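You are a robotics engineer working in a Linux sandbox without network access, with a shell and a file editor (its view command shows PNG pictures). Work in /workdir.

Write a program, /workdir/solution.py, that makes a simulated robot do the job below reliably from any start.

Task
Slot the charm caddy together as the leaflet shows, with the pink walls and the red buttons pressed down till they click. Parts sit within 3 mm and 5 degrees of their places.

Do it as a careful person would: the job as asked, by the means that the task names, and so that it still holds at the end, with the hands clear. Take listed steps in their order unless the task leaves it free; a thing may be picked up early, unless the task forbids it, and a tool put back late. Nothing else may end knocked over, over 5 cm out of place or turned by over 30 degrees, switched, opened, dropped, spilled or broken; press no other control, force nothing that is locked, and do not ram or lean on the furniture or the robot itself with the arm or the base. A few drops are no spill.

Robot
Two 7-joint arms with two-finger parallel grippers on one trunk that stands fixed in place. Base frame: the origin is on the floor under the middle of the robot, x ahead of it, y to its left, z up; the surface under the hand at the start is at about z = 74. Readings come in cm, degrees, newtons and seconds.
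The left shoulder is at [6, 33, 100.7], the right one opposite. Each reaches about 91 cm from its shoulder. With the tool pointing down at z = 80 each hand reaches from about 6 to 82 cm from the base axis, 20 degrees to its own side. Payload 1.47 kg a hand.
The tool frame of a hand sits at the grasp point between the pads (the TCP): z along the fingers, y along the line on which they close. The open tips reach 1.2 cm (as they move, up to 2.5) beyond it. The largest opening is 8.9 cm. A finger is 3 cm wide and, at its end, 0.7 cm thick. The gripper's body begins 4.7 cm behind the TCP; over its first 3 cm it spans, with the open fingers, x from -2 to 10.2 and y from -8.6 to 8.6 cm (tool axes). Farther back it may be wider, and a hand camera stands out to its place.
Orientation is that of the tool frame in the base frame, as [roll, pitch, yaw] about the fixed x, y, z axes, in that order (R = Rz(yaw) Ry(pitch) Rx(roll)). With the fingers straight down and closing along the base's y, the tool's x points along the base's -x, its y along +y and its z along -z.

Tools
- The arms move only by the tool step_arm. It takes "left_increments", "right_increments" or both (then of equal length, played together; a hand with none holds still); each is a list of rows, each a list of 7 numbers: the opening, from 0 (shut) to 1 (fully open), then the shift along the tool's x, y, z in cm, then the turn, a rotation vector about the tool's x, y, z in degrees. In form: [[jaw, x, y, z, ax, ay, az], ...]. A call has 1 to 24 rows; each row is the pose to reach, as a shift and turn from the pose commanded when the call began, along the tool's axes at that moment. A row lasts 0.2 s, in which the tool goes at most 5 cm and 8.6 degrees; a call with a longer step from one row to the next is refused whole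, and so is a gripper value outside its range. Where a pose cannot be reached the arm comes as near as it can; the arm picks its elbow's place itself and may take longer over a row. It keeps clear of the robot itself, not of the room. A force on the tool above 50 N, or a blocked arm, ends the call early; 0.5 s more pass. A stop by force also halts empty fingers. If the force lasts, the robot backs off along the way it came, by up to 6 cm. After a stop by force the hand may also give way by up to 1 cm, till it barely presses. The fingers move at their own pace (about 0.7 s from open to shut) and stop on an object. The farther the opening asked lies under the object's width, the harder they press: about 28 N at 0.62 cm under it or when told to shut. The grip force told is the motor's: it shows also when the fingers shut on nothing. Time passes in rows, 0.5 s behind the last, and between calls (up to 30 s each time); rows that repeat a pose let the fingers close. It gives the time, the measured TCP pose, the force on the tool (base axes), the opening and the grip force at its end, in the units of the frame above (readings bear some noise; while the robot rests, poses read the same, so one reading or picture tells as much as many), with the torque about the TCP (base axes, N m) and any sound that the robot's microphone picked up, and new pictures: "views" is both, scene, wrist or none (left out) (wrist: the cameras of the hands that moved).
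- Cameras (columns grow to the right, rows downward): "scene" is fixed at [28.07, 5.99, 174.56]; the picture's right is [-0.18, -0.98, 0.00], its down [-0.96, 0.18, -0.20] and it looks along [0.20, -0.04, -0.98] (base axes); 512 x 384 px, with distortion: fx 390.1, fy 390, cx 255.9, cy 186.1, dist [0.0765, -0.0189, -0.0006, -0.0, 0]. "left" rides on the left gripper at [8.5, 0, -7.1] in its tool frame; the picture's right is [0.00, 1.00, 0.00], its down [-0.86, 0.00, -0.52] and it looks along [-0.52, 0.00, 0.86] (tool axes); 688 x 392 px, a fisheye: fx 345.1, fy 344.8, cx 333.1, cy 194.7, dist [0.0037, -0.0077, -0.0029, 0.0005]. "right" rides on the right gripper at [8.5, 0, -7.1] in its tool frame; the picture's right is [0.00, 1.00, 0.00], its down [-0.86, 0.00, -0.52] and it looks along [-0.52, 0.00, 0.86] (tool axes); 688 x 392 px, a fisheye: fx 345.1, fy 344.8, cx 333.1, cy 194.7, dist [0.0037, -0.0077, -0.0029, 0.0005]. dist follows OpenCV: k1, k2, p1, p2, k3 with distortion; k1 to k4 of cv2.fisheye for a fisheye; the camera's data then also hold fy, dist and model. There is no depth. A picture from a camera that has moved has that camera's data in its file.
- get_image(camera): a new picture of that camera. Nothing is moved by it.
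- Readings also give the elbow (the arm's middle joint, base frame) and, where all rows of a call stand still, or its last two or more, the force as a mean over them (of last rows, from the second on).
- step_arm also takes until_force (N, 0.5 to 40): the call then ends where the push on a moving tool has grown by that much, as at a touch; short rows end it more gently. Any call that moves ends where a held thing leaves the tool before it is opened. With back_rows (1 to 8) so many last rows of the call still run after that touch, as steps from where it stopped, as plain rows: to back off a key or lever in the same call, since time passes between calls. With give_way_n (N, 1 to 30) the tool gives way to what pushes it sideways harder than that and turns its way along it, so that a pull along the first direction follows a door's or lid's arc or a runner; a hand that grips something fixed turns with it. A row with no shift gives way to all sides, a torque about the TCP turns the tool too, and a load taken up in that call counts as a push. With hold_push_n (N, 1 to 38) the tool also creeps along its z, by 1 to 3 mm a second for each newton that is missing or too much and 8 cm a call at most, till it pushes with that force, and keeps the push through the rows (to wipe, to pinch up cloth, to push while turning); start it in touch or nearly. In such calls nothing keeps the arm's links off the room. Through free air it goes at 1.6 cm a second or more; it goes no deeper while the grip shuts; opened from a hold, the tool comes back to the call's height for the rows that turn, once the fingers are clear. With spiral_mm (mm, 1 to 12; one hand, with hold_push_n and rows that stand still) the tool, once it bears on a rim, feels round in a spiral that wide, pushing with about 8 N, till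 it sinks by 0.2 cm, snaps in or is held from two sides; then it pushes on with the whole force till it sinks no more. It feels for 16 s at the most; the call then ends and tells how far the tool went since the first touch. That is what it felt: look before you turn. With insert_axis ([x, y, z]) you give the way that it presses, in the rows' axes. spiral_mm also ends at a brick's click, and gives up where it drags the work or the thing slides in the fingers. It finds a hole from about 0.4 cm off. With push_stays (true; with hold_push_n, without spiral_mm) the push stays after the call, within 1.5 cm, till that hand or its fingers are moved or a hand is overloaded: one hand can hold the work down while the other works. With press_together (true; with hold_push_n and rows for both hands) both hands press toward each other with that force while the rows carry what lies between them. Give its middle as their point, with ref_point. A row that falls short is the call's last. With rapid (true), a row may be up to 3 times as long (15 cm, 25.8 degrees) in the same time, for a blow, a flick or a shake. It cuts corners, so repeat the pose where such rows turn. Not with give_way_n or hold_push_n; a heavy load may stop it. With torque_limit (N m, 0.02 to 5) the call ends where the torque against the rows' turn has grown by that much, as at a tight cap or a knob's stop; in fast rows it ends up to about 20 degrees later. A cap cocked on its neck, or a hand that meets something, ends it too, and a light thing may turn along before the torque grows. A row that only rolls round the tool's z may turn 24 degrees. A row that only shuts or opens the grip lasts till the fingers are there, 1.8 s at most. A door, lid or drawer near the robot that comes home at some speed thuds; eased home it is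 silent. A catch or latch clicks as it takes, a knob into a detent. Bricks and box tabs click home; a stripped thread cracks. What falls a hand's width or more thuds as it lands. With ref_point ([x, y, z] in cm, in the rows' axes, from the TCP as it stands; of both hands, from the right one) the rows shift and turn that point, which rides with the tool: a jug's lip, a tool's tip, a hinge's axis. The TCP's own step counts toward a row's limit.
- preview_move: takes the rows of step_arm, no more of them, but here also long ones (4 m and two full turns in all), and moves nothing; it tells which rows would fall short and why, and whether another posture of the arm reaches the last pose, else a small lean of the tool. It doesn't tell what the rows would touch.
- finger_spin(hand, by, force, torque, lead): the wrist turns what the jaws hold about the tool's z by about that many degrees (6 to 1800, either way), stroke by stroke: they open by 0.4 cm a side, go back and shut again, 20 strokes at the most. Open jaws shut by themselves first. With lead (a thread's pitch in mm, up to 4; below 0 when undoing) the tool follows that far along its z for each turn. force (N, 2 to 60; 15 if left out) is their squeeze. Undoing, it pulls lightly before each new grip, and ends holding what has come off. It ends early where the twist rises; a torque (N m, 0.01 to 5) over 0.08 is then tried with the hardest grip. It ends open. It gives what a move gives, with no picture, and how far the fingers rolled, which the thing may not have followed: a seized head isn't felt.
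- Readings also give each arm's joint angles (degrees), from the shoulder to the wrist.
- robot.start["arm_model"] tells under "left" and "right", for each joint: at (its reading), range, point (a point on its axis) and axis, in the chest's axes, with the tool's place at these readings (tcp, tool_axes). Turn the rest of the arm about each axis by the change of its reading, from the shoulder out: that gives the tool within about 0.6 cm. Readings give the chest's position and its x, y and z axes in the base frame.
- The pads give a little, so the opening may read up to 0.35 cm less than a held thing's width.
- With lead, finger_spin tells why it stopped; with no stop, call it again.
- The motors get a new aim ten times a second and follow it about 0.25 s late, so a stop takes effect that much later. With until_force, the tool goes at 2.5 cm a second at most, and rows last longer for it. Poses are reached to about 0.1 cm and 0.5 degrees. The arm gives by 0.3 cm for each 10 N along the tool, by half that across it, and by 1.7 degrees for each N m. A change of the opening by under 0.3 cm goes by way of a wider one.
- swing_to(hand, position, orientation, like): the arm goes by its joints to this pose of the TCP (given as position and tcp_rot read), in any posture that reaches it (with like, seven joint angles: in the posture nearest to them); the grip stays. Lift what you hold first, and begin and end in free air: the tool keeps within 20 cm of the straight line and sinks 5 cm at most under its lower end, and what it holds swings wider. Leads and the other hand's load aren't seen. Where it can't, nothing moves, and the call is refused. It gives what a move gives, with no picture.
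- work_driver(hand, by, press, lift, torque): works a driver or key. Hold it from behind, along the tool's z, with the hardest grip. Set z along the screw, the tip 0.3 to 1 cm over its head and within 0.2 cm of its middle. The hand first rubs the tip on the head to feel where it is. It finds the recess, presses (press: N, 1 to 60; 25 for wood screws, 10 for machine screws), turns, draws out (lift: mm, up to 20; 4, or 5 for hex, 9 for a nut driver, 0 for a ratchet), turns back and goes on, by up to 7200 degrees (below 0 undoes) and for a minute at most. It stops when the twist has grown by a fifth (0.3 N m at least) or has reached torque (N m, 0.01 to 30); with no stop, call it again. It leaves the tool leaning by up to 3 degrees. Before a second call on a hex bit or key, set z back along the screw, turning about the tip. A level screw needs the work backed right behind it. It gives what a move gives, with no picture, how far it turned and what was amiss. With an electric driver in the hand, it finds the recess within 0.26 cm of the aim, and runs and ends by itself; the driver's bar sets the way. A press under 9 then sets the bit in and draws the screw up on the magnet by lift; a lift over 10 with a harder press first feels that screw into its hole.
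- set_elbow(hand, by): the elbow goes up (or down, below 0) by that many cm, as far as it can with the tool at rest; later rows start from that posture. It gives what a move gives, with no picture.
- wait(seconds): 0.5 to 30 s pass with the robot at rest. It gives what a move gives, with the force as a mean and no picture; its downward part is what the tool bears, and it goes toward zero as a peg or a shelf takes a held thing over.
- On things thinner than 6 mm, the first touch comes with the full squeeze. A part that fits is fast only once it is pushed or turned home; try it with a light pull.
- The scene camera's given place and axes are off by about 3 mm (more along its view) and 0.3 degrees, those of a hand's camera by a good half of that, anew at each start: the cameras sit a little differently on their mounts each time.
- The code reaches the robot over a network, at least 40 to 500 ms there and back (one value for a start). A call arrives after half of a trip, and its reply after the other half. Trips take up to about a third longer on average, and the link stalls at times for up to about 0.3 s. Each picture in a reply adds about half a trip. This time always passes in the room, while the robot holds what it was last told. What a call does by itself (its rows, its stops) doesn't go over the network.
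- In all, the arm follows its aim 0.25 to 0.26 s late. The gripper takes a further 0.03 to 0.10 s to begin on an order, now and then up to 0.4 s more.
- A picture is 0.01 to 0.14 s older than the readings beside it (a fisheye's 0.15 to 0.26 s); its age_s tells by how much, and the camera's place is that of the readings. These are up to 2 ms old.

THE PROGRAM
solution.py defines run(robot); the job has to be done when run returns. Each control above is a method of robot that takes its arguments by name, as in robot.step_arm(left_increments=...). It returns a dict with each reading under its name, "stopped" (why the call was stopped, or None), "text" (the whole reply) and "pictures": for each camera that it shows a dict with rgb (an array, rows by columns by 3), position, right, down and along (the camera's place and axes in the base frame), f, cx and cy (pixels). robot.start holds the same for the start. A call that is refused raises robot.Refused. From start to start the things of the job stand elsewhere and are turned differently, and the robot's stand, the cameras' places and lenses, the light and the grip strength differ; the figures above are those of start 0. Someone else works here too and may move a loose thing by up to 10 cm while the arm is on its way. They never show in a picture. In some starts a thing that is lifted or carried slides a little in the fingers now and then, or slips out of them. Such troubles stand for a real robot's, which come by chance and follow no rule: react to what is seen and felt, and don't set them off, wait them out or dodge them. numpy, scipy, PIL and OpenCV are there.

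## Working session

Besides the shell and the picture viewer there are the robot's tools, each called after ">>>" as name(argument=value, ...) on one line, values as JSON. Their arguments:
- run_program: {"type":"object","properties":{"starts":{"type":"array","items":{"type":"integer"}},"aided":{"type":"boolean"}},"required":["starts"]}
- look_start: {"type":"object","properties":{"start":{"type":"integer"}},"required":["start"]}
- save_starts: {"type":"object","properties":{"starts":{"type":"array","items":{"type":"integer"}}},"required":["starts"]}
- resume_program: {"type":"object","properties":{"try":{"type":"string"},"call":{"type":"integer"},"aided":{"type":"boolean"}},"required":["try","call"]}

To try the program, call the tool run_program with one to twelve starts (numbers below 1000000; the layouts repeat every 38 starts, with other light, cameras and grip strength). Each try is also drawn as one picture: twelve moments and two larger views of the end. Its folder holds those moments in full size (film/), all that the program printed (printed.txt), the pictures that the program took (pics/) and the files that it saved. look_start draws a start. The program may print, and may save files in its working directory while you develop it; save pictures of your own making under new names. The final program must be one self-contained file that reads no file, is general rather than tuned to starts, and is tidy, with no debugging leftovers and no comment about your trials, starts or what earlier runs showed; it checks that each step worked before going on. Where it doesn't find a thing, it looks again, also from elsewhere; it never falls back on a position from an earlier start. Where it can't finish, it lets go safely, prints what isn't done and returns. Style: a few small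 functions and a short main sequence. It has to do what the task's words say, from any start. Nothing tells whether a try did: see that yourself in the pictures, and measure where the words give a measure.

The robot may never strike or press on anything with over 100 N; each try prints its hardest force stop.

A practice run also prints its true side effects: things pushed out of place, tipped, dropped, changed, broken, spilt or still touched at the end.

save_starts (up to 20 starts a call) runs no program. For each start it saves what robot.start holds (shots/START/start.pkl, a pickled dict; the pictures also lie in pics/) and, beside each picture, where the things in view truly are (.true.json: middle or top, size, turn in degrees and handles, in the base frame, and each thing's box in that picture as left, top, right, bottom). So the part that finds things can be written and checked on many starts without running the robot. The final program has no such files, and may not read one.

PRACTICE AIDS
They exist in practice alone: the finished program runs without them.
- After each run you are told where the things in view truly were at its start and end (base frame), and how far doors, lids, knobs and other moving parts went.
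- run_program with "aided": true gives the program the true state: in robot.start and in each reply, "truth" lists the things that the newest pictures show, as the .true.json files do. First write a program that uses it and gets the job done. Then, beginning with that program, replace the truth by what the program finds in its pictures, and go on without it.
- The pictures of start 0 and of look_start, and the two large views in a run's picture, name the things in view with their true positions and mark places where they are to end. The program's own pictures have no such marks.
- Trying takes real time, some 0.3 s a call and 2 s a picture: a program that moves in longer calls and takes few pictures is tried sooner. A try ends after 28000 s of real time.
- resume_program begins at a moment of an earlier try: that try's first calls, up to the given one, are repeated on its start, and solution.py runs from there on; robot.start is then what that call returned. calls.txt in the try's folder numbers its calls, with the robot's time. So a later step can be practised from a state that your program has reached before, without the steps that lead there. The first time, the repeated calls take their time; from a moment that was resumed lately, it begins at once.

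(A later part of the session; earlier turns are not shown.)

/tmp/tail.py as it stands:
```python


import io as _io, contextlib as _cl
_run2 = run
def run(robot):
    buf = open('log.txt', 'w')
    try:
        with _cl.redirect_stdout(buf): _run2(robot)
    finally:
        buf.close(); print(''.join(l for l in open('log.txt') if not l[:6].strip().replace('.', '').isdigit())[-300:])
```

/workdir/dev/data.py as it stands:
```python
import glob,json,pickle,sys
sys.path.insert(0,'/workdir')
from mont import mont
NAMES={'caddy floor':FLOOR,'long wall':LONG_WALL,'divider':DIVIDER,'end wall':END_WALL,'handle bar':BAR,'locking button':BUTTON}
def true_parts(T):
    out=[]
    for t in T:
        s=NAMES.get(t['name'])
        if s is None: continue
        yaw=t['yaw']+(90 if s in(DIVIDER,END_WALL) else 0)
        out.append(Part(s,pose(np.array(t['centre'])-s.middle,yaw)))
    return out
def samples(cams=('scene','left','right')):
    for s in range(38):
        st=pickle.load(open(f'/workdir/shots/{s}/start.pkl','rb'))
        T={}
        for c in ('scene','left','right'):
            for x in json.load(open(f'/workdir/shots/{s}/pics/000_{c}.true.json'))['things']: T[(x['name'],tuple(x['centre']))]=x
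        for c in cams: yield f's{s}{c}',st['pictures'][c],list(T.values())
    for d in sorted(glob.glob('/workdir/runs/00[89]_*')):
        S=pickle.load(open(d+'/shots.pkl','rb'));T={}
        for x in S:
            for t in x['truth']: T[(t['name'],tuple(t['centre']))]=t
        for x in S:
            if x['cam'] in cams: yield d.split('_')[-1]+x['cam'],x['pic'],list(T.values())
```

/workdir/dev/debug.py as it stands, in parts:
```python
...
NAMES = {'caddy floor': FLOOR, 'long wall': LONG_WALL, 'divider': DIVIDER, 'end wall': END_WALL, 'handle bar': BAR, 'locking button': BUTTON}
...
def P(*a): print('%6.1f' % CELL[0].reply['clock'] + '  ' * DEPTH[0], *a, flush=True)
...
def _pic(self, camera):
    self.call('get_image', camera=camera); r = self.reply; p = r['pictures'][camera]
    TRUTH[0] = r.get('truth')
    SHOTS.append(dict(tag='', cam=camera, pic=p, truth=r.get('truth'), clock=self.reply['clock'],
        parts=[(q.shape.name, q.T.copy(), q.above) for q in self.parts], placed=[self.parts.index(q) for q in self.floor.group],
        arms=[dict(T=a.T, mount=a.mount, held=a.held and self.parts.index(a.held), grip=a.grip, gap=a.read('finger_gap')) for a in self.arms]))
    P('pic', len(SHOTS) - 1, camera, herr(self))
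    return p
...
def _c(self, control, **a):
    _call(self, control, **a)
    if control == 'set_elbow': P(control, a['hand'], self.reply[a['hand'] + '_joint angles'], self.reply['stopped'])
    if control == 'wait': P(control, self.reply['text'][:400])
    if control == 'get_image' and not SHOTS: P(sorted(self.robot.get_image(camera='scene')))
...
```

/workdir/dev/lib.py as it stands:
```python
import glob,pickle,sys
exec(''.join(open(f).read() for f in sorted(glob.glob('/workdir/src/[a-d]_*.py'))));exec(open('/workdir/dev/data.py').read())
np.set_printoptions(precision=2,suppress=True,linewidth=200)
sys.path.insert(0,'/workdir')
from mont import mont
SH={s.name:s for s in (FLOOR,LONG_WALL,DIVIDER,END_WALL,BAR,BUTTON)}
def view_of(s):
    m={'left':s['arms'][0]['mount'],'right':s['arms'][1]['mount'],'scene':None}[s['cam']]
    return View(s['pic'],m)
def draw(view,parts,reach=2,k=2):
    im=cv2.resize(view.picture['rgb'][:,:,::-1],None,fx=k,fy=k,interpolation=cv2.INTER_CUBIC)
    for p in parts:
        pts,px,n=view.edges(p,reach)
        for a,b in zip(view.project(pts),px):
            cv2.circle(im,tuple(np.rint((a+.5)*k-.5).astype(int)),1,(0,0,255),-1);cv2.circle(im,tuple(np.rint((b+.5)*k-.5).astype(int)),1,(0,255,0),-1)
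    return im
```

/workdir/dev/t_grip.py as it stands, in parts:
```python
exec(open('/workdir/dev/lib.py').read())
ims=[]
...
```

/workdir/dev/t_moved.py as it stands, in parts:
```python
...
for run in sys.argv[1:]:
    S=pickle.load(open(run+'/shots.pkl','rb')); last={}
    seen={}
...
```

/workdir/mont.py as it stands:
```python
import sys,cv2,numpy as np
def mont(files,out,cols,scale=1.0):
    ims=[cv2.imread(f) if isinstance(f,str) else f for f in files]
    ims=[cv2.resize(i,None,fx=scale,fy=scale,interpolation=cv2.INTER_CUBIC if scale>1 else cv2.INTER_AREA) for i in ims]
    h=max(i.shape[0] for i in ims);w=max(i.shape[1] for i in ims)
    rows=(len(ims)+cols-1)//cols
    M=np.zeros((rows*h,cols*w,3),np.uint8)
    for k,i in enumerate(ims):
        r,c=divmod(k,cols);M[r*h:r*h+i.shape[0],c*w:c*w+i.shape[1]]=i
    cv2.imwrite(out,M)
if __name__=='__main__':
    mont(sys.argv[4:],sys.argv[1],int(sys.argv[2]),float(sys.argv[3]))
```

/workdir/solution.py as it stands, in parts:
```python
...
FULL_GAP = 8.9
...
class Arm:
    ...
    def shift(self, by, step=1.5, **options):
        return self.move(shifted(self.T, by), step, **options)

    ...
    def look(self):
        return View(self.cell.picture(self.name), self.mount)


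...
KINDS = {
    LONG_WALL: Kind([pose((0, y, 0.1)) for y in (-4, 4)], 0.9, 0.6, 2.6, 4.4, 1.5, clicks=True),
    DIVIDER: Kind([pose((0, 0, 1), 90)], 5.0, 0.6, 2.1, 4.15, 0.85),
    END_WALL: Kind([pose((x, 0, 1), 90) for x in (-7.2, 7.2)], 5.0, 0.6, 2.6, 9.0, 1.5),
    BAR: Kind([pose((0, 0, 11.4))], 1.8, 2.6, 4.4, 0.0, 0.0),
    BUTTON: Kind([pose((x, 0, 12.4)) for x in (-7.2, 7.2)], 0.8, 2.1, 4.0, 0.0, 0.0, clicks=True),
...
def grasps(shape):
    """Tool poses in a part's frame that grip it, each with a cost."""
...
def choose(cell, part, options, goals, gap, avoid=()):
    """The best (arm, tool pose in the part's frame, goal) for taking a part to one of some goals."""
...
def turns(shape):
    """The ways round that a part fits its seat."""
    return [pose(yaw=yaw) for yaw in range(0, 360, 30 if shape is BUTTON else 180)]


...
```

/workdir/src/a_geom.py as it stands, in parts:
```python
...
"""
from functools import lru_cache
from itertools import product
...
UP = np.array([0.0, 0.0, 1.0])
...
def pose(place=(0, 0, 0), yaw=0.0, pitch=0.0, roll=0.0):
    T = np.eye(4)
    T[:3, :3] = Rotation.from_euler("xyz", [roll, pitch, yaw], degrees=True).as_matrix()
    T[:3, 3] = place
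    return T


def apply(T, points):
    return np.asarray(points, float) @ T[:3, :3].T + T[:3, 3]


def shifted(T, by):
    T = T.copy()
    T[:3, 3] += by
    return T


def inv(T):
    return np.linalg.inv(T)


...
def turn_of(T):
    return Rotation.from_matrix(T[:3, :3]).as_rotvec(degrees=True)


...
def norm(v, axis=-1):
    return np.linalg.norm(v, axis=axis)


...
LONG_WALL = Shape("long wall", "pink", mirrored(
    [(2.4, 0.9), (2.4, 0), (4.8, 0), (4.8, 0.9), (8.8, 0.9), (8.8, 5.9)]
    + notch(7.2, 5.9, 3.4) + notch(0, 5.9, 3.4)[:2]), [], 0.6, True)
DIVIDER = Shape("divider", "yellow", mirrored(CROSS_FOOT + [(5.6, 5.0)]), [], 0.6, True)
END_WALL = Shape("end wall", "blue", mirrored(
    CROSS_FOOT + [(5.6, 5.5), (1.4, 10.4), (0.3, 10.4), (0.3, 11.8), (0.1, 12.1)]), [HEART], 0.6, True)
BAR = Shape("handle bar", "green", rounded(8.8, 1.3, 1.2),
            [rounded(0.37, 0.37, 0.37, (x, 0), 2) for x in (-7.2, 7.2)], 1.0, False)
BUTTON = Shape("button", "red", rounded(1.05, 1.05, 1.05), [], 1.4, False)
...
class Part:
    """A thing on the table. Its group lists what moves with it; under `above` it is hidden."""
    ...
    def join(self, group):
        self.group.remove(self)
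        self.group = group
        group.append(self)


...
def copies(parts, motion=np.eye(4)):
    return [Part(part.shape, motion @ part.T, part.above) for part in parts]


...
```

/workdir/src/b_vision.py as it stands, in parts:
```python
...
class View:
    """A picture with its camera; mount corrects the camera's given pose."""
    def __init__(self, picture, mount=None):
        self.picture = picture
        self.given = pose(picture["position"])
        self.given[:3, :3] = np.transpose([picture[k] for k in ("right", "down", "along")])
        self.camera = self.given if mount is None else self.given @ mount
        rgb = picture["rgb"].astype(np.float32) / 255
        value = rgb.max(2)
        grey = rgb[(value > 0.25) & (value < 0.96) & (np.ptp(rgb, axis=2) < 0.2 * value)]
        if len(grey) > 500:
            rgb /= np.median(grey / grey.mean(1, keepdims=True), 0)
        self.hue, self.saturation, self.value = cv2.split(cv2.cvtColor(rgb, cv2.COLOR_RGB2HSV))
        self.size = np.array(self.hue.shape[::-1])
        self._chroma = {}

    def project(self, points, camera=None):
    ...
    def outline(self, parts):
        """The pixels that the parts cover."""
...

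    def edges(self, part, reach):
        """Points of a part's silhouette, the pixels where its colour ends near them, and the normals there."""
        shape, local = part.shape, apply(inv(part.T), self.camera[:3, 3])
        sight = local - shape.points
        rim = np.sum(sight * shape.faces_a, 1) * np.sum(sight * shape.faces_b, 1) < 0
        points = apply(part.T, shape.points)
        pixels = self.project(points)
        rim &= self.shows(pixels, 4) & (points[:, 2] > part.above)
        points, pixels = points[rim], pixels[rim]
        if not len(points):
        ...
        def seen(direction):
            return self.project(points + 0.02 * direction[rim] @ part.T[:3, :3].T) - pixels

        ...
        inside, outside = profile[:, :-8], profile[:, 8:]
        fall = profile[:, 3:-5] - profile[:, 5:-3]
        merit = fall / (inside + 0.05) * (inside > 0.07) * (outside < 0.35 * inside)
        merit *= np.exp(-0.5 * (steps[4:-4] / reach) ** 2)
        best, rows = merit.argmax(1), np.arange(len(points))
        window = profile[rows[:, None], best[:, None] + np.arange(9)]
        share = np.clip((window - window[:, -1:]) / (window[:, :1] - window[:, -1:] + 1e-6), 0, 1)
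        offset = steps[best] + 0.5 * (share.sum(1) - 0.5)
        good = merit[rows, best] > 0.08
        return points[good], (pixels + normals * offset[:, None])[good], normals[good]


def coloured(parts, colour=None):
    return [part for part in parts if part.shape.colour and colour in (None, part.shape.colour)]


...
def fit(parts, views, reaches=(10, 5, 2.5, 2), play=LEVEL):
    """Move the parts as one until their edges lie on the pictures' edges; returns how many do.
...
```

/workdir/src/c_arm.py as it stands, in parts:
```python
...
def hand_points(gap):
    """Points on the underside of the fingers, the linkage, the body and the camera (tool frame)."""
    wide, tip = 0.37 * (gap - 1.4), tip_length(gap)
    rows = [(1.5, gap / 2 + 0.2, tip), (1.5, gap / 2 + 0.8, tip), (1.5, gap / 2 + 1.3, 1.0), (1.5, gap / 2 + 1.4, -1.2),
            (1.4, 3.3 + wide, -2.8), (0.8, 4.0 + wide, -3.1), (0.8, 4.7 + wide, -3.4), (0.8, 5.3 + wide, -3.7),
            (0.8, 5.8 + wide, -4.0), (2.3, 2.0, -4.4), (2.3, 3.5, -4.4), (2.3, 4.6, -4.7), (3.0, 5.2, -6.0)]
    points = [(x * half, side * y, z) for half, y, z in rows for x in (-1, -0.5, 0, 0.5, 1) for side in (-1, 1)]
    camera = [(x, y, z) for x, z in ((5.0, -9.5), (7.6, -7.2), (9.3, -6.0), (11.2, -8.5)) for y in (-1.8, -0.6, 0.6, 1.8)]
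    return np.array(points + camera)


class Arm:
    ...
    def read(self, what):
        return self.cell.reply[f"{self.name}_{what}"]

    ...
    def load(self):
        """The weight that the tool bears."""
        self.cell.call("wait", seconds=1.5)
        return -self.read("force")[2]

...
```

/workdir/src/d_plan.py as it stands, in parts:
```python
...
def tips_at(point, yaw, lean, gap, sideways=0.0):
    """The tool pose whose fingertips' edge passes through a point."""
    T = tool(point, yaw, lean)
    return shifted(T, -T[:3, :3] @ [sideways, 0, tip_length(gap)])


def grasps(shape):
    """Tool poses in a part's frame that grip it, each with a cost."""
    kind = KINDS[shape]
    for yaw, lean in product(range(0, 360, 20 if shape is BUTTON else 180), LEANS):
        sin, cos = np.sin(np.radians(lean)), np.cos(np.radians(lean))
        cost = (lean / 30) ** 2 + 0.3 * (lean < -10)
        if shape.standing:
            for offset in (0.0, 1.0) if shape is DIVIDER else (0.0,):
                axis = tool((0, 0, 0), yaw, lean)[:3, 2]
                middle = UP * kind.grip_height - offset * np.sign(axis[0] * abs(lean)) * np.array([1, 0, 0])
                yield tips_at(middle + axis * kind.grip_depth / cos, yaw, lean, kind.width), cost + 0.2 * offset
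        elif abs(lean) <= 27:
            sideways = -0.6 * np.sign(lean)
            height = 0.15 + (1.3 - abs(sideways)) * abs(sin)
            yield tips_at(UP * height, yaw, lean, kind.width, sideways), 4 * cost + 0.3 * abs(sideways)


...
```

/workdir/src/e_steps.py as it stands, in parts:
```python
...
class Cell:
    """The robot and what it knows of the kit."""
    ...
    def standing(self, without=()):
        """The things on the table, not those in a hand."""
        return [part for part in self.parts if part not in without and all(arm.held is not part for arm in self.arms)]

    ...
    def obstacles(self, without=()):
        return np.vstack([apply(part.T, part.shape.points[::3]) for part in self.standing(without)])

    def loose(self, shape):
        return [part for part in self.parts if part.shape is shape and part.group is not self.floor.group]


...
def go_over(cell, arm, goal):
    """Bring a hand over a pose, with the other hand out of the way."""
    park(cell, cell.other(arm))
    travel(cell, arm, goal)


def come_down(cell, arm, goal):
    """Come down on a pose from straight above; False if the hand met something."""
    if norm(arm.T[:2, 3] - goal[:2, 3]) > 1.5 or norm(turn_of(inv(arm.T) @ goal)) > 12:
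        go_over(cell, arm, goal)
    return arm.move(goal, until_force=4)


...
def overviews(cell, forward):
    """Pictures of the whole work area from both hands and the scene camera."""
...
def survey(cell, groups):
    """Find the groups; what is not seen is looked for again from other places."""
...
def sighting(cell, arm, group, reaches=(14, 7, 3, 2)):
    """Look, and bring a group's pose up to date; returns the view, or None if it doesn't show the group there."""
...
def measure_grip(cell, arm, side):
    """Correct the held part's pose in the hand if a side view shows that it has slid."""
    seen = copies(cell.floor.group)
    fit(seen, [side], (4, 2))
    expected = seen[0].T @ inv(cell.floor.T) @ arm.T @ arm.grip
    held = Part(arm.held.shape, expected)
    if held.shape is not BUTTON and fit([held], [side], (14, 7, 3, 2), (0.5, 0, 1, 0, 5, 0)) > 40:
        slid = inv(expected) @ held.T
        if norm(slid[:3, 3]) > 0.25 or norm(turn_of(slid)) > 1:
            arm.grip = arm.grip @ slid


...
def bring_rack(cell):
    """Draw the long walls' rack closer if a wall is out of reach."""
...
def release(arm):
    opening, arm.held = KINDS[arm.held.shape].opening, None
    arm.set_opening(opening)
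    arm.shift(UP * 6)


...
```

```bash
cd /workdir && python3 - <<'E'
import re
def sub(f,a,b):
    s=open(f).read(); assert s.count(a)==1,(f,a,s.count(a)); open(f,'w').write(s.replace(a,b))
sub('src/c_arm.py',"""            (0.8, 5.8 + wide, -4.0), (2.3, 2.0, -4.4), (2.3, 3.5, -4.4), (2.3, 4.6, -4.7), (3.0, 5.2, -6.0)]
""","""            (0.8, 5.8 + wide, -4.0), (2.3, 0.7, -4.4), (2.3, 2.0, -4.4), (2.3, 3.5, -4.4), (2.3, 4.6, -4.7),
            (3.2, 0.8, -6.0), (3.2, 2.5, -6.0), (3.0, 5.2, -6.0), (4.0, 0.8, -7.7), (3.8, 2.5, -7.7),
            (4.5, 0.8, -9.4), (4.2, 2.5, -9.4), (4.6, 1.0, -11.5)]
""")
sub('src/d_plan.py',"""            yield tips_at(UP * height, yaw, lean, kind.width, sideways), 4 * cost + 0.3 * abs(sideways)
""","""            for along in (0.0, -2.0, 2.0, -3.5, 3.5) if shape is BAR else (0.0,):
                yield (tips_at(np.array([along, 0, height]), yaw, lean, kind.width, sideways),
                       4 * cost + 0.3 * abs(sideways) + 0.15 * along ** 2)
""")
E
python3 - <<'E'
import pickle
S=pickle.load(open('/workdir/runs/012_start0/shots.pkl','rb'))
for t in S[21]['truth']:
    if t['name']=='long wall': print(t)
E
cat > dev/t_mg.py <<'E'
exec(open('/workdir/dev/lib.py').read())
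import time
def cases():
    for run in sorted(glob.glob('runs/01[2-9]*')+glob.glob('runs/0[2-9]*')):
        S=pickle.load(open(run+'/shots.pkl','rb'))
        for i,s in enumerate(S):
            if s['cam']=='scene' or not s['truth']: continue
            a=s['arms'][s['cam']=='left']
            if a['held'] is None or s['parts'][a['held']][0]=='button': continue
            yield run,i,s,a
rng=np.random.default_rng(0)
def estimate(expected,shape,view,twins):
    view.blind=cv2.dilate(view.outline(twins),np.ones((5,5)))>0 if BLIND else None
    best,most=None,0
    for reaches in HYP:
        h=Part(shape,expected)
        n=fit([h],[view],reaches,(0.5,0,1,0,5,0))
        if n>most*1.1: best,most=h.T,n
    return best,most
_e=View.edges
def edges(self,part,reach):
    p,px,n=_e(self,part,reach)
    if getattr(self,'blind',None) is not None and len(p):
        q=np.clip(np.rint(px).astype(int),0,self.size-1); k=~self.blind[q[:,1],q[:,0]]
        return p[k],px[k],n[k]
    return p,px,n
View.edges=edges
C=list(cases());print(len(C))
for BLIND,HYP in ((0,[(14,7,3,2)]),(1,[(14,7,3,2)]),(0,[(3,2),(7,3,2),(14,7,3,2)]),(1,[(3,2),(7,3,2),(14,7,3,2)])):
  rng=np.random.default_rng(0);E={0:[],1:[]}
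  for run,i,s,a in C:
    v=view_of(s); shape=SH[s['parts'][a['held']][0]]
    parts=[Part(SH[n],T,ab) for n,T,ab in s['parts']]
    fl=[parts[j] for j in s['placed']]; seen=copies(fl); fit(seen,[v],(4,2))
    corr=seen[0].T@inv(fl[0].T)
    exp=a['T']@a['grip']
    t=min([t for t in s['truth'] if NAMES.get(t['name']) is shape],key=lambda t:norm(t['centre']-apply(exp,shape.middle)))
    if norm(t['centre']-apply(exp,shape.middle))>0.25 or t['tilt']>1: continue
    tw=[p for j,p in enumerate(parts) if p.shape is shape and j!=a['held']]
    for big in (0,1):
        d=pose((rng.normal()*.3,0,rng.uniform(.2,1.2)),0,rng.uniform(-6,6)) if big else np.eye(4)
        T,n=estimate(corr@exp@d,shape,v,tw)
        if n<=40: E[big].append((9,9,9,n,run[5:],i,shape.name));continue
        e=exp[:3,:3].T@(apply(inv(corr)@T,shape.middle)-t['centre'])
        E[big].append((e[0],e[2],turn_of(inv(corr@exp)@T)[1],n,run[5:],i,shape.name))
  for big in (0,1):
    A=np.array([e[:4] for e in E[big]]); bad=(np.abs(A[:,:3])>[.25,.3,1.2]).any(1)
    print(BLIND,len(HYP),'big' if big else 'none',len(A),'bad',bad.sum(),'sd',A[~bad].std(0),'mean',A[~bad].mean(0),'min n',A[:,3].min(),[(e[4:],np.round(e[:4],1).tolist()) for e,b in zip(E[big],bad) if b][:4])
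E
python3 dev/t_mg.py
```

```text
{'name': 'long wall', 'centre': [64.7, 6.6, 77.1], 'size': [17.6, 0.6, 5.9], 'yaw': 169.0, 'tilt': 0, 'foot_top_z': [74.1, 80.0]}
{'name': 'long wall', 'centre': [63.4, -1.4, 82.1], 'size': [17.6, 0.6, 5.9], 'yaw': 169.0, 'tilt': 5, 'foot_top_z': [78.5, 85.8]}
80Traceback (most recent call last):
  File "/workdir/dev/t_mg.py", line 33, in <module>
    parts=[Part(SH[n],T,ab) for n,T,ab in s['parts']]
                ~~^^^
KeyError: 'rack'
```

```bash
cd /workdir && sed -i "s/^def view_of(s):/SH['rack']=LONG_RACK\ndef view_of(s):/" dev/lib.py && time python3 dev/t_mg.py
```

```text
80
0 1 none 68 bad 4 sd [ 0.08  0.07  0.32 28.87] mean [  0.    -0.06   0.23 153.25] min n 41.0 [(('012_start0', 19, 'long wall'), [0.2, 0.9, -6.2, 48.0]), (('012_start0', 23, 'long wall'), [0.2, 0.7, -5.1, 57.0]), (('012_start0', 27, 'long wall'), [0.0, 0.7, -6.0, 41.0]), (('012_start0', 31, 'long wall'), [-0.1, 0.6, -5.4, 50.0])]
0 1 big 68 bad 4 sd [ 0.08  0.07  0.32 29.14] mean [  0.    -0.06   0.23 153.36] min n 46.0 [(('012_start0', 19, 'long wall'), [-1.2, 0.7, -5.9, 47.0]), (('012_start0', 23, 'long wall'), [0.2, 0.7, -5.1, 59.0]), (('012_start0', 27, 'long wall'), [-0.1, 0.7, -5.6, 46.0]), (('012_start0', 31, 'long wall'), [-1.2, 0.5, -5.5, 48.0])]
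1 1 none 68 bad 0 sd [ 0.08  0.08  0.34 34.77] mean [  0.    -0.05   0.22 142.56] min n 68.0 []
1 1 big 68 bad 0 sd [ 0.08  0.08  0.33 34.9 ] mean [  0.    -0.05   0.22 142.69] min n 68.0 []
0 3 none 68 bad 0 sd [ 0.08  0.07  0.33 33.  ] mean [  0.    -0.05   0.22 148.62] min n 72.0 []
0 3 big 68 bad 3 sd [ 0.08  0.08  0.36 28.93] mean [  0.01  -0.04   0.25 150.23] min n 52.0 [(('012_start0', 19, 'long wall'), [-1.2, 0.7, -6.1, 52.0]), (('012_start0', 27, 'long wall'), [0.1, 1.2, -0.0, 74.0]), (('012_start0', 31, 'long wall'), [-0.0, 0.1, -1.2, 80.0])]
1 3 none 68 bad 0 sd [ 0.08  0.08  0.33 34.85] mean [  0.    -0.05   0.22 142.32] min n 68.0 []
1 3 big 68 bad 0 sd [ 0.08  0.08  0.38 33.92] mean [  0.    -0.04   0.22 140.99] min n 69.0 []
real	1m42.913s
user	1m42.848s
sys	0m0.556s
```

```bash
cd /workdir && python3 - <<'E'
def sub(f,a,b):
    s=open(f).read(); assert s.count(a)==1,(f,a,s.count(a)); open(f,'w').write(s.replace(a,b))
sub('src/b_vision.py',"""        self._chroma = {}
""","""        self.ignored = np.zeros(self.hue.shape, np.uint8)
        self._chroma = {}
""")
sub('src/b_vision.py',"""        good = merit[rows, best] > 0.08
        return points[good], (pixels + normals * offset[:, None])[good], normals[good]
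""","""        pixels = pixels + normals * offset[:, None]
        good = (merit[rows, best] > 0.08) & (ndimage.map_coordinates(self.ignored, pixels.T[::-1], order=0) == 0)
        return points[good], pixels[good], normals[good]
""")
sub('src/b_vision.py',"""    def edges(self, part, reach):
""","""    def ignoring(self, parts):
        \"\"\"The same view, without the edges on and around some parts.\"\"\"
        view = copy(self)
        view.ignored = cv2.dilate(self.outline(parts), np.ones((5, 5)))
        return view

    def edges(self, part, reach):
""")
sub('src/a_geom.py',"from functools import","from copy import copy\nfrom functools import")
sub('src/e_steps.py',"""    if held.shape is not BUTTON and fit([held], [side], (14, 7, 3, 2), (0.5, 0, 1, 0, 5, 0)) > 40:
""","""    side = side.ignoring(coloured(cell.standing(), held.shape.colour))
    if held.shape is not BUTTON and fit([held], [side], (14, 7, 3, 2), (0.5, 0, 1, 0, 5, 0)) > 50:
""")
E
cat > dev/inject.py <<'E'


# ---- test rig: let go of the held part on purpose after some path length
import random
INJ = dict(at=None, gone=0.0, rng=None, plan=lambda part: None)
_grip0 = grip
def grip(arm, part, grasp, *a):
    r = _grip0(arm, part, grasp, *a)
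    if r:
        if INJ['rng'] is None: INJ['rng'] = random.Random(int(1000 * arm.cell.robot.start['left_position'][0]) + SEED)
        INJ['at'], INJ['gone'] = INJ['plan'](part), 0.0
        P('inject at', INJ['at'])
    return r
_call1 = Cell.call
def _c1(self, control, **a):
    for arm in self.arms:
        rows = a.get(arm.name + '_increments')
        if rows and arm.held and INJ['at'] is not None:
            last = np.zeros(3)
            for k, row in enumerate(rows):
                INJ['gone'] += norm(np.array(row[1:4]) - last); last = np.array(row[1:4])
                if INJ['gone'] > INJ['at']:
                    for r in rows[max(0, k - 1):]: r[0] = (arm.read('finger_gap') + 0.7) / FULL_GAP
                    rows[:] = (rows[:k + 2] + [rows[min(k + 1, len(rows) - 1)]] * 2)[:24]
                    INJ['at'] = None
                    break
    _call1(self, control, **a)
Cell.call = _c1
E
cat > dev/x_drop.py <<'E'

SEED = 0
INJ['plan'] = lambda part: INJ['rng'].uniform(2, 36)
def assemble(cell):
    survey(cell, cell.groups)
    cell.back = cell.obstacles()[:, 0].max() + 3
    bring_rack(cell)
    for shape in (LONG_WALL, LONG_WALL, DIVIDER, END_WALL, END_WALL, BAR, BUTTON, BUTTON):
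        kind, floor = KINDS[shape], cell.floor
        seat = kind.seats[0]
        part = min(cell.loose(shape), key=lambda part: norm(part.place - floor.place))
        arm, grasp, goal = choose(cell, part, grasps(shape), [floor.T @ seat @ turn for turn in turns(shape)], kind.opening)
        seat, arm.opening = inv(floor.T) @ goal, kind.opening
        go_over(cell, arm, shifted(part.T @ grasp, UP * 5))
        sighting(cell, arm, [part])
        if not (come_down(cell, arm, shifted(part.T @ grasp, UP * 3.5)) and grip(arm, part, grasp)): continue
        try:
            arm.shift(UP * 3, 0.8)
            come_down(cell, arm, shifted(floor.T @ seat @ inv(arm.grip), UP * (kind.entry + 5)))
            INJ['at'] = 0; arm.shift(UP)
        except Dropped:
            release(arm)
        part.group.remove(part); cell.parts.remove(part)
        arm.look()
    overviews(cell, 0); overviews(cell, 12)
E
cat > bx.sh <<'E'
#!/bin/sh
# bx.sh extra files : development build with test rigs
cd /workdir; ./build.sh; cat src/[a-z]_*.py dev/debug.py "$@" /tmp/tail.py > solution.py; python3 -m py_compile solution.py
E
chmod +x bx.sh; sed -i 's/placed=\[self.parts.index(q) for q in self.floor.group\]/placed=[self.parts.index(q) for q in self.floor.group]/' dev/debug.py; sed -i "s/if control == 'wait': P(control, self.reply\['text'\]\[:400\])/if control == 'wait': P(control, self.reply['left_force'], self.reply['right_force'])/" dev/debug.py; grep -A8 "165.1.*wait" runs/012_start0/log.txt | head -12; ./bx.sh dev/inject.py dev/x_drop.py
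```

```text
 165.1     wait clock: 165.1
left_position: [63.22, -1.27, 82.09]
left_tcp_rot: [179.6, -5.4, -11.0]
left_force: [0.9, -0.1, -0.4]
left_mean force: [0.07, -0.07, -0.38]
left_moment: [0.05, -0.02, 0.0]
left_finger_gap: 0.6
left_grip_force: 27.9
left_joint angles: [37.8, 43.9, -8.9, 79.7, 5.9, 51.6, 17.1]
```

>>> run_program(starts=[0,2,3,9,4,5], aided=true)

```text
start 0: the program ran to its end; ended at 255 s after 117 calls; force stops 0; side effects: none; picture: runs/013_start0/film.png
truly, at the start (base frame, cm): caddy floor middle [63.8, 2.7, 74.5], turned 169.0 degrees; divider middle [55.3, -14.6, 77.7], turned -93.0 degrees; end wall middle [55.0, -19.6, 81.3], turned -93.0 degrees; end wall middle [55.6, -9.6, 81.3], turned -93.0 degrees; handle bar middle [39.8, 1.0, 74.5], turned -72.0 degrees; long wall middle [60.6, 28.9, 78.1], turned -84.0 degrees; long wall middle [65.6, 29.4, 78.1], turned -84.0 degrees; locking button middle [70.2, 15.9, 74.7], turned 99.0 degrees; locking button middle [59.1, 15.4, 74.7], turned -84.0 degrees; slotted block middle [63.1, 29.1, 75.5], turned -84.0 degrees; address label middle [57.3, 50.5, 81.5], turned -90.0 degrees; label feeder middle [61.1, 50.5, 77.7], turned -90.0 degrees; slotted block middle [55.3, -14.6, 75.5], turned -3.0 degrees; blue tape gun middle [54.9, 65.4, 76.9], turned 10.0 degrees; leaflet middle [87.1, 13.0, 87.3], turned -93.0 degrees
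truly, at the end (base frame, cm): caddy floor middle [63.8, 2.7, 74.5], turned 169.0 degrees; divider middle [57.0, -11.2, 77.2], turned -94.0 degrees; end wall middle [54.9, -19.4, 81.3], turned -94.0 degrees; end wall middle [55.6, -9.2, 83.1], turned -94.0 degrees; handle bar middle [63.6, 2.8, 75.5], turned -11.0 degrees; long wall middle [62.0, 13.4, 77.0], turned -137.0 degrees; long wall middle [71.0, 29.9, 74.9], turned -83.0 degrees; locking button middle [70.2, 15.9, 74.7], turned 99.0 degrees; locking button middle [56.6, 4.2, 76.7], turned -75.0 degrees; address label middle [57.3, 50.5, 81.5], turned -90.0 degrees; flower head middle [53.2, -48.9, 74.6], turned 3.0 degrees; flower head middle [53.2, -57.6, 74.6], turned -59.0 degrees; label feeder middle [61.1, 50.5, 77.7], turned -90.0 degrees; flower head middle [62.2, -40.5, 74.6], turned -28.0 degrees; flower head middle [62.1, -49.2, 74.6], turned -90.0 degrees; blue tape gun middle [54.9, 65.4, 76.9], turned 10.0 degrees
cpu 21 s, pictures 24

start 2: the program ran to its end; ended at 263 s after 119 calls; force stops 0; side effects: none; picture: runs/013_start2/film.png
truly, at the start (base frame, cm): caddy floor middle [62.4, 3.9, 74.5], turned -32.0 degrees; divider middle [67.5, -19.2, 77.7], turned -73.0 degrees; end wall middle [69.0, -23.9, 81.3], turned -73.0 degrees; end wall middle [66.1, -14.4, 81.3], turned -73.0 degrees; handle bar middle [49.8, 28.8, 74.5], turned -82.0 degrees; long wall middle [61.9, 25.1, 78.1], turned -66.0 degrees; long wall middle [66.5, 27.1, 78.1], turned -66.0 degrees; locking button middle [46.2, -23.2, 74.7], turned -111.0 degrees; locking button middle [45.7, 11.5, 74.7], turned 88.0 degrees; flower head middle [58.2, -53.9, 74.6], turned 3.0 degrees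; flower head middle [58.2, -62.6, 74.6], turned -59.0 degrees; slotted block middle [64.2, 26.1, 75.5], turned -66.0 degrees; address label middle [62.3, 45.5, 81.5], turned -90.0 degrees; flower head middle [67.1, -54.2, 74.6], turned -90.0 degrees; flower head middle [67.2, -62.3, 74.6], turned 34.0 degrees; flower head middle [67.2, -45.5, 74.6], turned -28.0 degrees
truly, at the end (base frame, cm): caddy floor middle [62.4, 3.9, 74.5], turned -32.0 degrees; divider middle [67.0, -19.4, 77.7], turned -73.0 degrees; end wall middle [62.6, -1.1, 75.9], turned -138.0 degrees; end wall middle [53.9, -0.3, 75.3], turned -105.0 degrees; handle bar middle [63.7, 14.5, 75.6], turned -64.0 degrees; long wall middle [62.7, 23.3, 78.1], turned -66.0 degrees; long wall middle [60.6, 5.8, 76.1], turned -39.0 degrees; locking button middle [46.1, -23.2, 74.7], turned -113.0 degrees; locking button middle [45.7, 11.6, 74.7], turned 95.0 degrees; address label middle [62.3, 45.5, 81.5], turned -90.0 degrees; flower head middle [58.2, -53.9, 74.6], turned 3.0 degrees; label feeder middle [66.1, 45.5, 77.7], turned -90.0 degrees; flower head middle [58.2, -62.6, 74.6], turned -59.0 degrees; blue tape gun middle [59.9, 60.4, 76.9], turned 10.0 degrees
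cpu 21 s, pictures 25

start 3: the program ran to its end; ended at 225 s after 116 calls; force stops 0; side effects: none; picture: runs/013_start3/film.png
truly, at the start (base frame, cm): caddy floor middle [61.2, 1.8, 74.5], turned 96.0 degrees; divider middle [48.3, -18.6, 77.7], turned -77.0 degrees; end wall middle [49.5, -23.4, 81.3], turned -77.0 degrees; end wall middle [47.2, -13.7, 81.3], turned -77.0 degrees; handle bar middle [42.1, 23.4, 74.5], turned 108.0 degrees; long wall middle [56.5, 29.2, 78.1], turned -124.0 degrees; long wall middle [60.7, 26.4, 78.1], turned -124.0 degrees; locking button middle [49.1, 2.9, 74.7], turned -22.0 degrees; locking button middle [45.3, -5.4, 74.7], turned 34.0 degrees; slotted block middle [48.3, -18.6, 75.5], turned 13.0 degrees; address label middle [57.3, 45.5, 81.5], turned -90.0 degrees; slotted block middle [58.6, 27.8, 75.5], turned -124.0 degrees; label feeder middle [61.1, 45.5, 77.7], turned -90.0 degrees
truly, at the end (base frame, cm): caddy floor middle [61.2, 1.8, 74.5], turned 96.0 degrees; divider middle [48.9, -20.6, 77.3], turned 65.0 degrees; end wall middle [48.0, -19.9, 77.9], turned -97.0 degrees; end wall middle [47.1, -13.1, 81.3], turned -77.0 degrees; handle bar middle [46.7, 14.9, 74.5], turned 82.0 degrees; long wall middle [57.3, 14.4, 74.8], turned -148.0 degrees; long wall middle [60.5, 26.2, 78.1], turned -124.0 degrees; locking button middle [49.2, 2.8, 74.7], turned -19.0 degrees; locking button middle [48.7, -1.5, 74.7], turned -145.0 degrees; address label middle [57.3, 45.5, 81.5], turned -90.0 degrees; flower head middle [53.2, -54.0, 74.6], turned 3.0 degrees; label feeder middle [61.1, 45.5, 77.7], turned -90.0 degrees; slotted block middle [48.3, -18.4, 75.5], turned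 13.0 degrees; blue tape gun middle [54.9, 60.4, 76.9], turned 10.0 degrees; flower head middle [53.1, -62.7, 74.6], turned -59.0 degrees; slotted block middle [58.6, 27.7, 75.5], turned -124.0 degrees
cpu 25 s, pictures 25

start 9: the program ran to its end; ended at 247 s after 115 calls; force stops 0; side effects: none; picture: runs/013_start9/film.png
truly, at the start (base frame, cm): caddy floor middle [60.2, 4.8, 74.5], turned -61.0 degrees; divider middle [65.5, -15.1, 77.7], turned -93.0 degrees; end wall middle [65.3, -20.1, 81.3], turned -93.0 degrees; end wall middle [65.8, -10.1, 81.3], turned -93.0 degrees; handle bar middle [64.5, 19.3, 74.5], turned 0.0 degrees; long wall middle [58.3, 30.5, 78.1], turned -107.0 degrees; long wall middle [63.1, 29.1, 78.1], turned -107.0 degrees; locking button middle [46.1, 5.1, 74.7], turned 29.0 degrees; locking button middle [46.7, -17.3, 74.7], turned -144.0 degrees; address label middle [62.3, 50.5, 81.5], turned -90.0 degrees; blue tape gun middle [59.9, 65.4, 76.9], turned 10.0 degrees; brown carton right bottom flap middle [50.2, 83.5, 74.4], turned to -0.0 degrees (shut 90.0, open 0.0); slotted block middle [65.5, -15.1, 75.5], turned -3.0 degrees; brown carton back bottom flap middle [49.8, 86.5, 75.1], turned to 0.0 degrees (shut 90.0, open 0.0); label feeder middle [66.1, 50.5, 77.7], turned -90.0 degrees; brown carton right wall middle [58.0, 83.5, 74.4], turned to 2.0 degrees (shut 90.0, open 0.0)
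truly, at the end (base frame, cm): caddy floor middle [60.2, 4.8, 74.5], turned -61.0 degrees; divider middle [64.3, -11.6, 77.2], turned -93.0 degrees; end wall middle [60.9, 6.2, 75.9], turned -68.0 degrees; end wall middle [57.0, 10.7, 75.3], turned -67.0 degrees; handle bar middle [64.6, 19.3, 74.5], turned 0.0 degrees; long wall middle [60.4, 23.7, 77.3], turned -107.0 degrees; long wall middle [70.4, 26.6, 74.9], turned -110.0 degrees; locking button middle [49.3, 11.8, 74.7], turned 90.0 degrees; locking button middle [50.6, -5.8, 74.7], turned -125.0 degrees; address label middle [62.3, 50.5, 81.5], turned -90.0 degrees; flower head middle [58.2, -48.9, 74.6], turned 3.0 degrees; slotted block middle [60.5, 29.9, 75.5], turned -107.0 degrees; flower head middle [58.2, -57.6, 74.6], turned -59.0 degrees; label feeder middle [66.1, 50.5, 77.7], turned -90.0 degrees
truly, parts that move: brown carton right bottom flap turns from 90 (shut) to 0 (open) degrees: -0 at the start, -0 to -0 on the way, -0 at the end; brown carton back bottom flap turns from 90 (shut) to 0 (open) degrees: 0 at the start, 0 to 0 on the way, 0 at the end; brown carton right wall turns from 90 (shut) to 0 (open) degrees: 2 at the start, 2 to 2 on the way, 2 at the end
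cpu 21 s, pictures 24

start 4: the program ran to its end; ended at 254 s after 116 calls; force stops 0; side effects: none; picture: runs/013_start4/film.png
truly, at the start (base frame, cm): caddy floor middle [59.9, 3.0, 74.5], turned -99.0 degrees; divider middle [59.1, -21.0, 77.7], turned -94.0 degrees; end wall middle [58.7, -25.9, 81.3], turned -94.0 degrees; end wall middle [59.4, -16.0, 81.3], turned -94.0 degrees; handle bar middle [43.2, 15.8, 74.5], turned -92.0 degrees; long wall middle [62.8, 28.7, 78.1], turned -121.0 degrees; long wall middle [67.0, 26.1, 78.1], turned -121.0 degrees; locking button middle [46.9, 0.6, 74.7], turned -19.0 degrees; locking button middle [48.4, -24.3, 74.7], turned 141.0 degrees; slotted block middle [59.1, -21.0, 75.5], turned -4.0 degrees; slotted block middle [64.9, 27.4, 75.5], turned -121.0 degrees; address label middle [57.3, 45.5, 81.5], turned -90.0 degrees; label feeder middle [61.1, 45.5, 77.7], turned -90.0 degrees
truly, at the end (base frame, cm): caddy floor middle [59.9, 3.0, 74.5], turned -99.0 degrees; divider middle [52.0, -6.0, 76.5], turned -92.0 degrees; end wall middle [48.3, -16.8, 75.8], turned 175.0 degrees; end wall middle [59.5, -16.1, 81.3], turned -94.0 degrees; handle bar middle [51.5, 8.2, 74.5], turned -98.0 degrees; long wall middle [63.2, 28.4, 78.1], turned -121.0 degrees; long wall middle [72.0, 20.0, 74.3], turned -115.0 degrees; locking button middle [55.4, -3.0, 75.7], turned 104.0 degrees; locking button middle [47.0, -27.2, 74.7], turned -152.0 degrees; address label middle [57.3, 45.5, 81.5], turned -90.0 degrees; flower head middle [53.2, -53.9, 74.6], turned 3.0 degrees; label feeder middle [61.1, 45.5, 77.7], turned -90.0 degrees; blue tape gun middle [54.9, 60.4, 76.9], turned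 10.0 degrees; flower head middle [53.2, -62.6, 74.6], turned -59.0 degrees; flower head middle [62.2, -45.5, 74.6], turned -28.0 degrees; flower head middle [62.1, -54.2, 74.6], turned -90.0 degrees
cpu 23 s, pictures 24

start 5: the program ran to its end; ended at 244 s after 120 calls; force stops 0; side effects: none; picture: runs/013_start5/film.png
truly, at the start (base frame, cm): caddy floor middle [60.5, 8.3, 74.5], turned -53.0 degrees; divider middle [59.4, -12.4, 77.7], turned -90.0 degrees; end wall middle [59.4, -17.4, 81.3], turned -90.0 degrees; end wall middle [59.4, -7.4, 81.3], turned -90.0 degrees; handle bar middle [74.6, 26.5, 74.5], turned 94.0 degrees; long wall middle [57.3, 31.6, 78.1], turned -107.0 degrees; long wall middle [62.1, 30.2, 78.1], turned -107.0 degrees; locking button middle [45.0, 16.3, 74.7], turned 149.0 degrees; locking button middle [47.9, -17.6, 74.7], turned 146.0 degrees; slotted block middle [59.7, 30.9, 75.5], turned -107.0 degrees; slotted block middle [59.4, -12.4, 75.5], turned 0.0 degrees; address label middle [62.3, 50.5, 81.5], turned -90.0 degrees; label feeder middle [66.1, 50.5, 77.7], turned -90.0 degrees; flower head middle [67.2, -40.5, 74.6], turned -28.0 degrees
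truly, at the end (base frame, cm): caddy floor middle [60.5, 8.3, 74.5], turned -53.0 degrees; divider middle [59.4, -10.2, 77.3], turned -91.0 degrees; end wall middle [59.3, -24.2, 75.8], turned 90.0 degrees; end wall middle [52.6, 16.2, 75.4], turned 159.0 degrees; handle bar middle [69.1, 19.0, 74.5], turned 112.0 degrees; long wall middle [57.5, 31.6, 78.1], turned -107.0 degrees; long wall middle [60.3, 8.2, 75.3], turned -64.0 degrees; locking button middle [44.8, 16.4, 75.0], turned 169.0 degrees; locking button middle [49.1, -8.9, 74.7], turned 152.0 degrees; address label middle [62.3, 50.5, 81.5], turned -90.0 degrees; flower head middle [58.2, -48.9, 74.6], turned 3.0 degrees; slotted block middle [59.9, 30.8, 75.5], turned -107.0 degrees; flower head middle [58.2, -57.6, 74.6], turned -59.0 degrees; label feeder middle [66.1, 50.5, 77.7], turned -90.0 degrees
cpu 21 s, pictures 25
```

```bash
cd /workdir && python3 - <<'E'
import pickle,glob,cv2,numpy as np
from mont import mont
ims=[]
for run in sorted(glob.glob('runs/013*')):
    S=pickle.load(open(run+'/shots.pkl','rb'));T={}
    for s in S[-6:]:
        for t in s['truth']: T[(t['name'],tuple(np.round(t['centre'])))]=t
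    inj=[l.split()[-1][:4] for l in open(run+'/log.txt') if 'inject at' in l]
    print(run[9:],inj,'; '.join('%s z%.1f t%d'%(t['name'].split()[-2 if 'wall' in t['name'] else -1],t['centre'][2],t['tilt']) for k,t in sorted(T.items()) if t['name'] in('long wall','end wall','divider','handle bar','locking button')))
    ims+= [cv2.rotate(S[i]['pic']['rgb'][:,:,::-1].copy(),cv2.ROTATE_180)[60:392,60:630] for i in (-6,-5)]
mont(ims,'v/a.png',3,0.85)
E
```

```text
start0 ['30.3', '12.8', '17.8', '5.18', '3.01', '35.7', '34.3'] divider z77.2 t46; end z81.3 t0; end z83.1 t5; bar z75.5 t0; button z76.7 t0; button z74.7 t0; long z77.0 t1; long z74.9 t102
start2 ['5.88', '30.7', '10.5', '28.2', '35.5', '30.8', '5.84', '3.98'] divider z77.7 t0; end z75.3 t90; end z75.9 t91; bar z75.6 t6; button z74.7 t0; button z74.7 t0; long z76.1 t84; long z78.1 t0
start3 ['22.9', '30.1', '15.9', '2.00', '12.0', '24.2', '7.78', '22.3'] divider z77.3 t90; end z81.3 t4; end z77.9 t90; bar z74.5 t0; button z74.7 t0; button z74.7 t0; long z74.8 t101; long z78.1 t0
start4 ['16.0', '2.24', '31.0', '11.8', '10.4', '25.9', '31.9'] divider z76.5 t0; end z75.8 t90; end z81.3 t0; bar z74.5 t0; button z74.7 t0; button z75.7 t180; long z78.1 t0; long z74.3 t90
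start5 ['33.6', '4.25', '7.90', '32.8', '8.44', '21.2', '7.82', '23.1'] divider z77.3 t90; end z75.4 t100; end z75.8 t105; bar z74.5 t0; button z75.0 t90; button z74.7 t0; long z78.1 t0; long z75.3 t90
start9 ['10.2', '16.4', '19.3', '32.8', '30.8', '16.3', '24.2'] divider z77.2 t46; end z75.3 t90; end z75.9 t85; bar z74.5 t0; button z74.7 t180; button z74.7 t0; long z77.3 t90; long z74.9 t89
```

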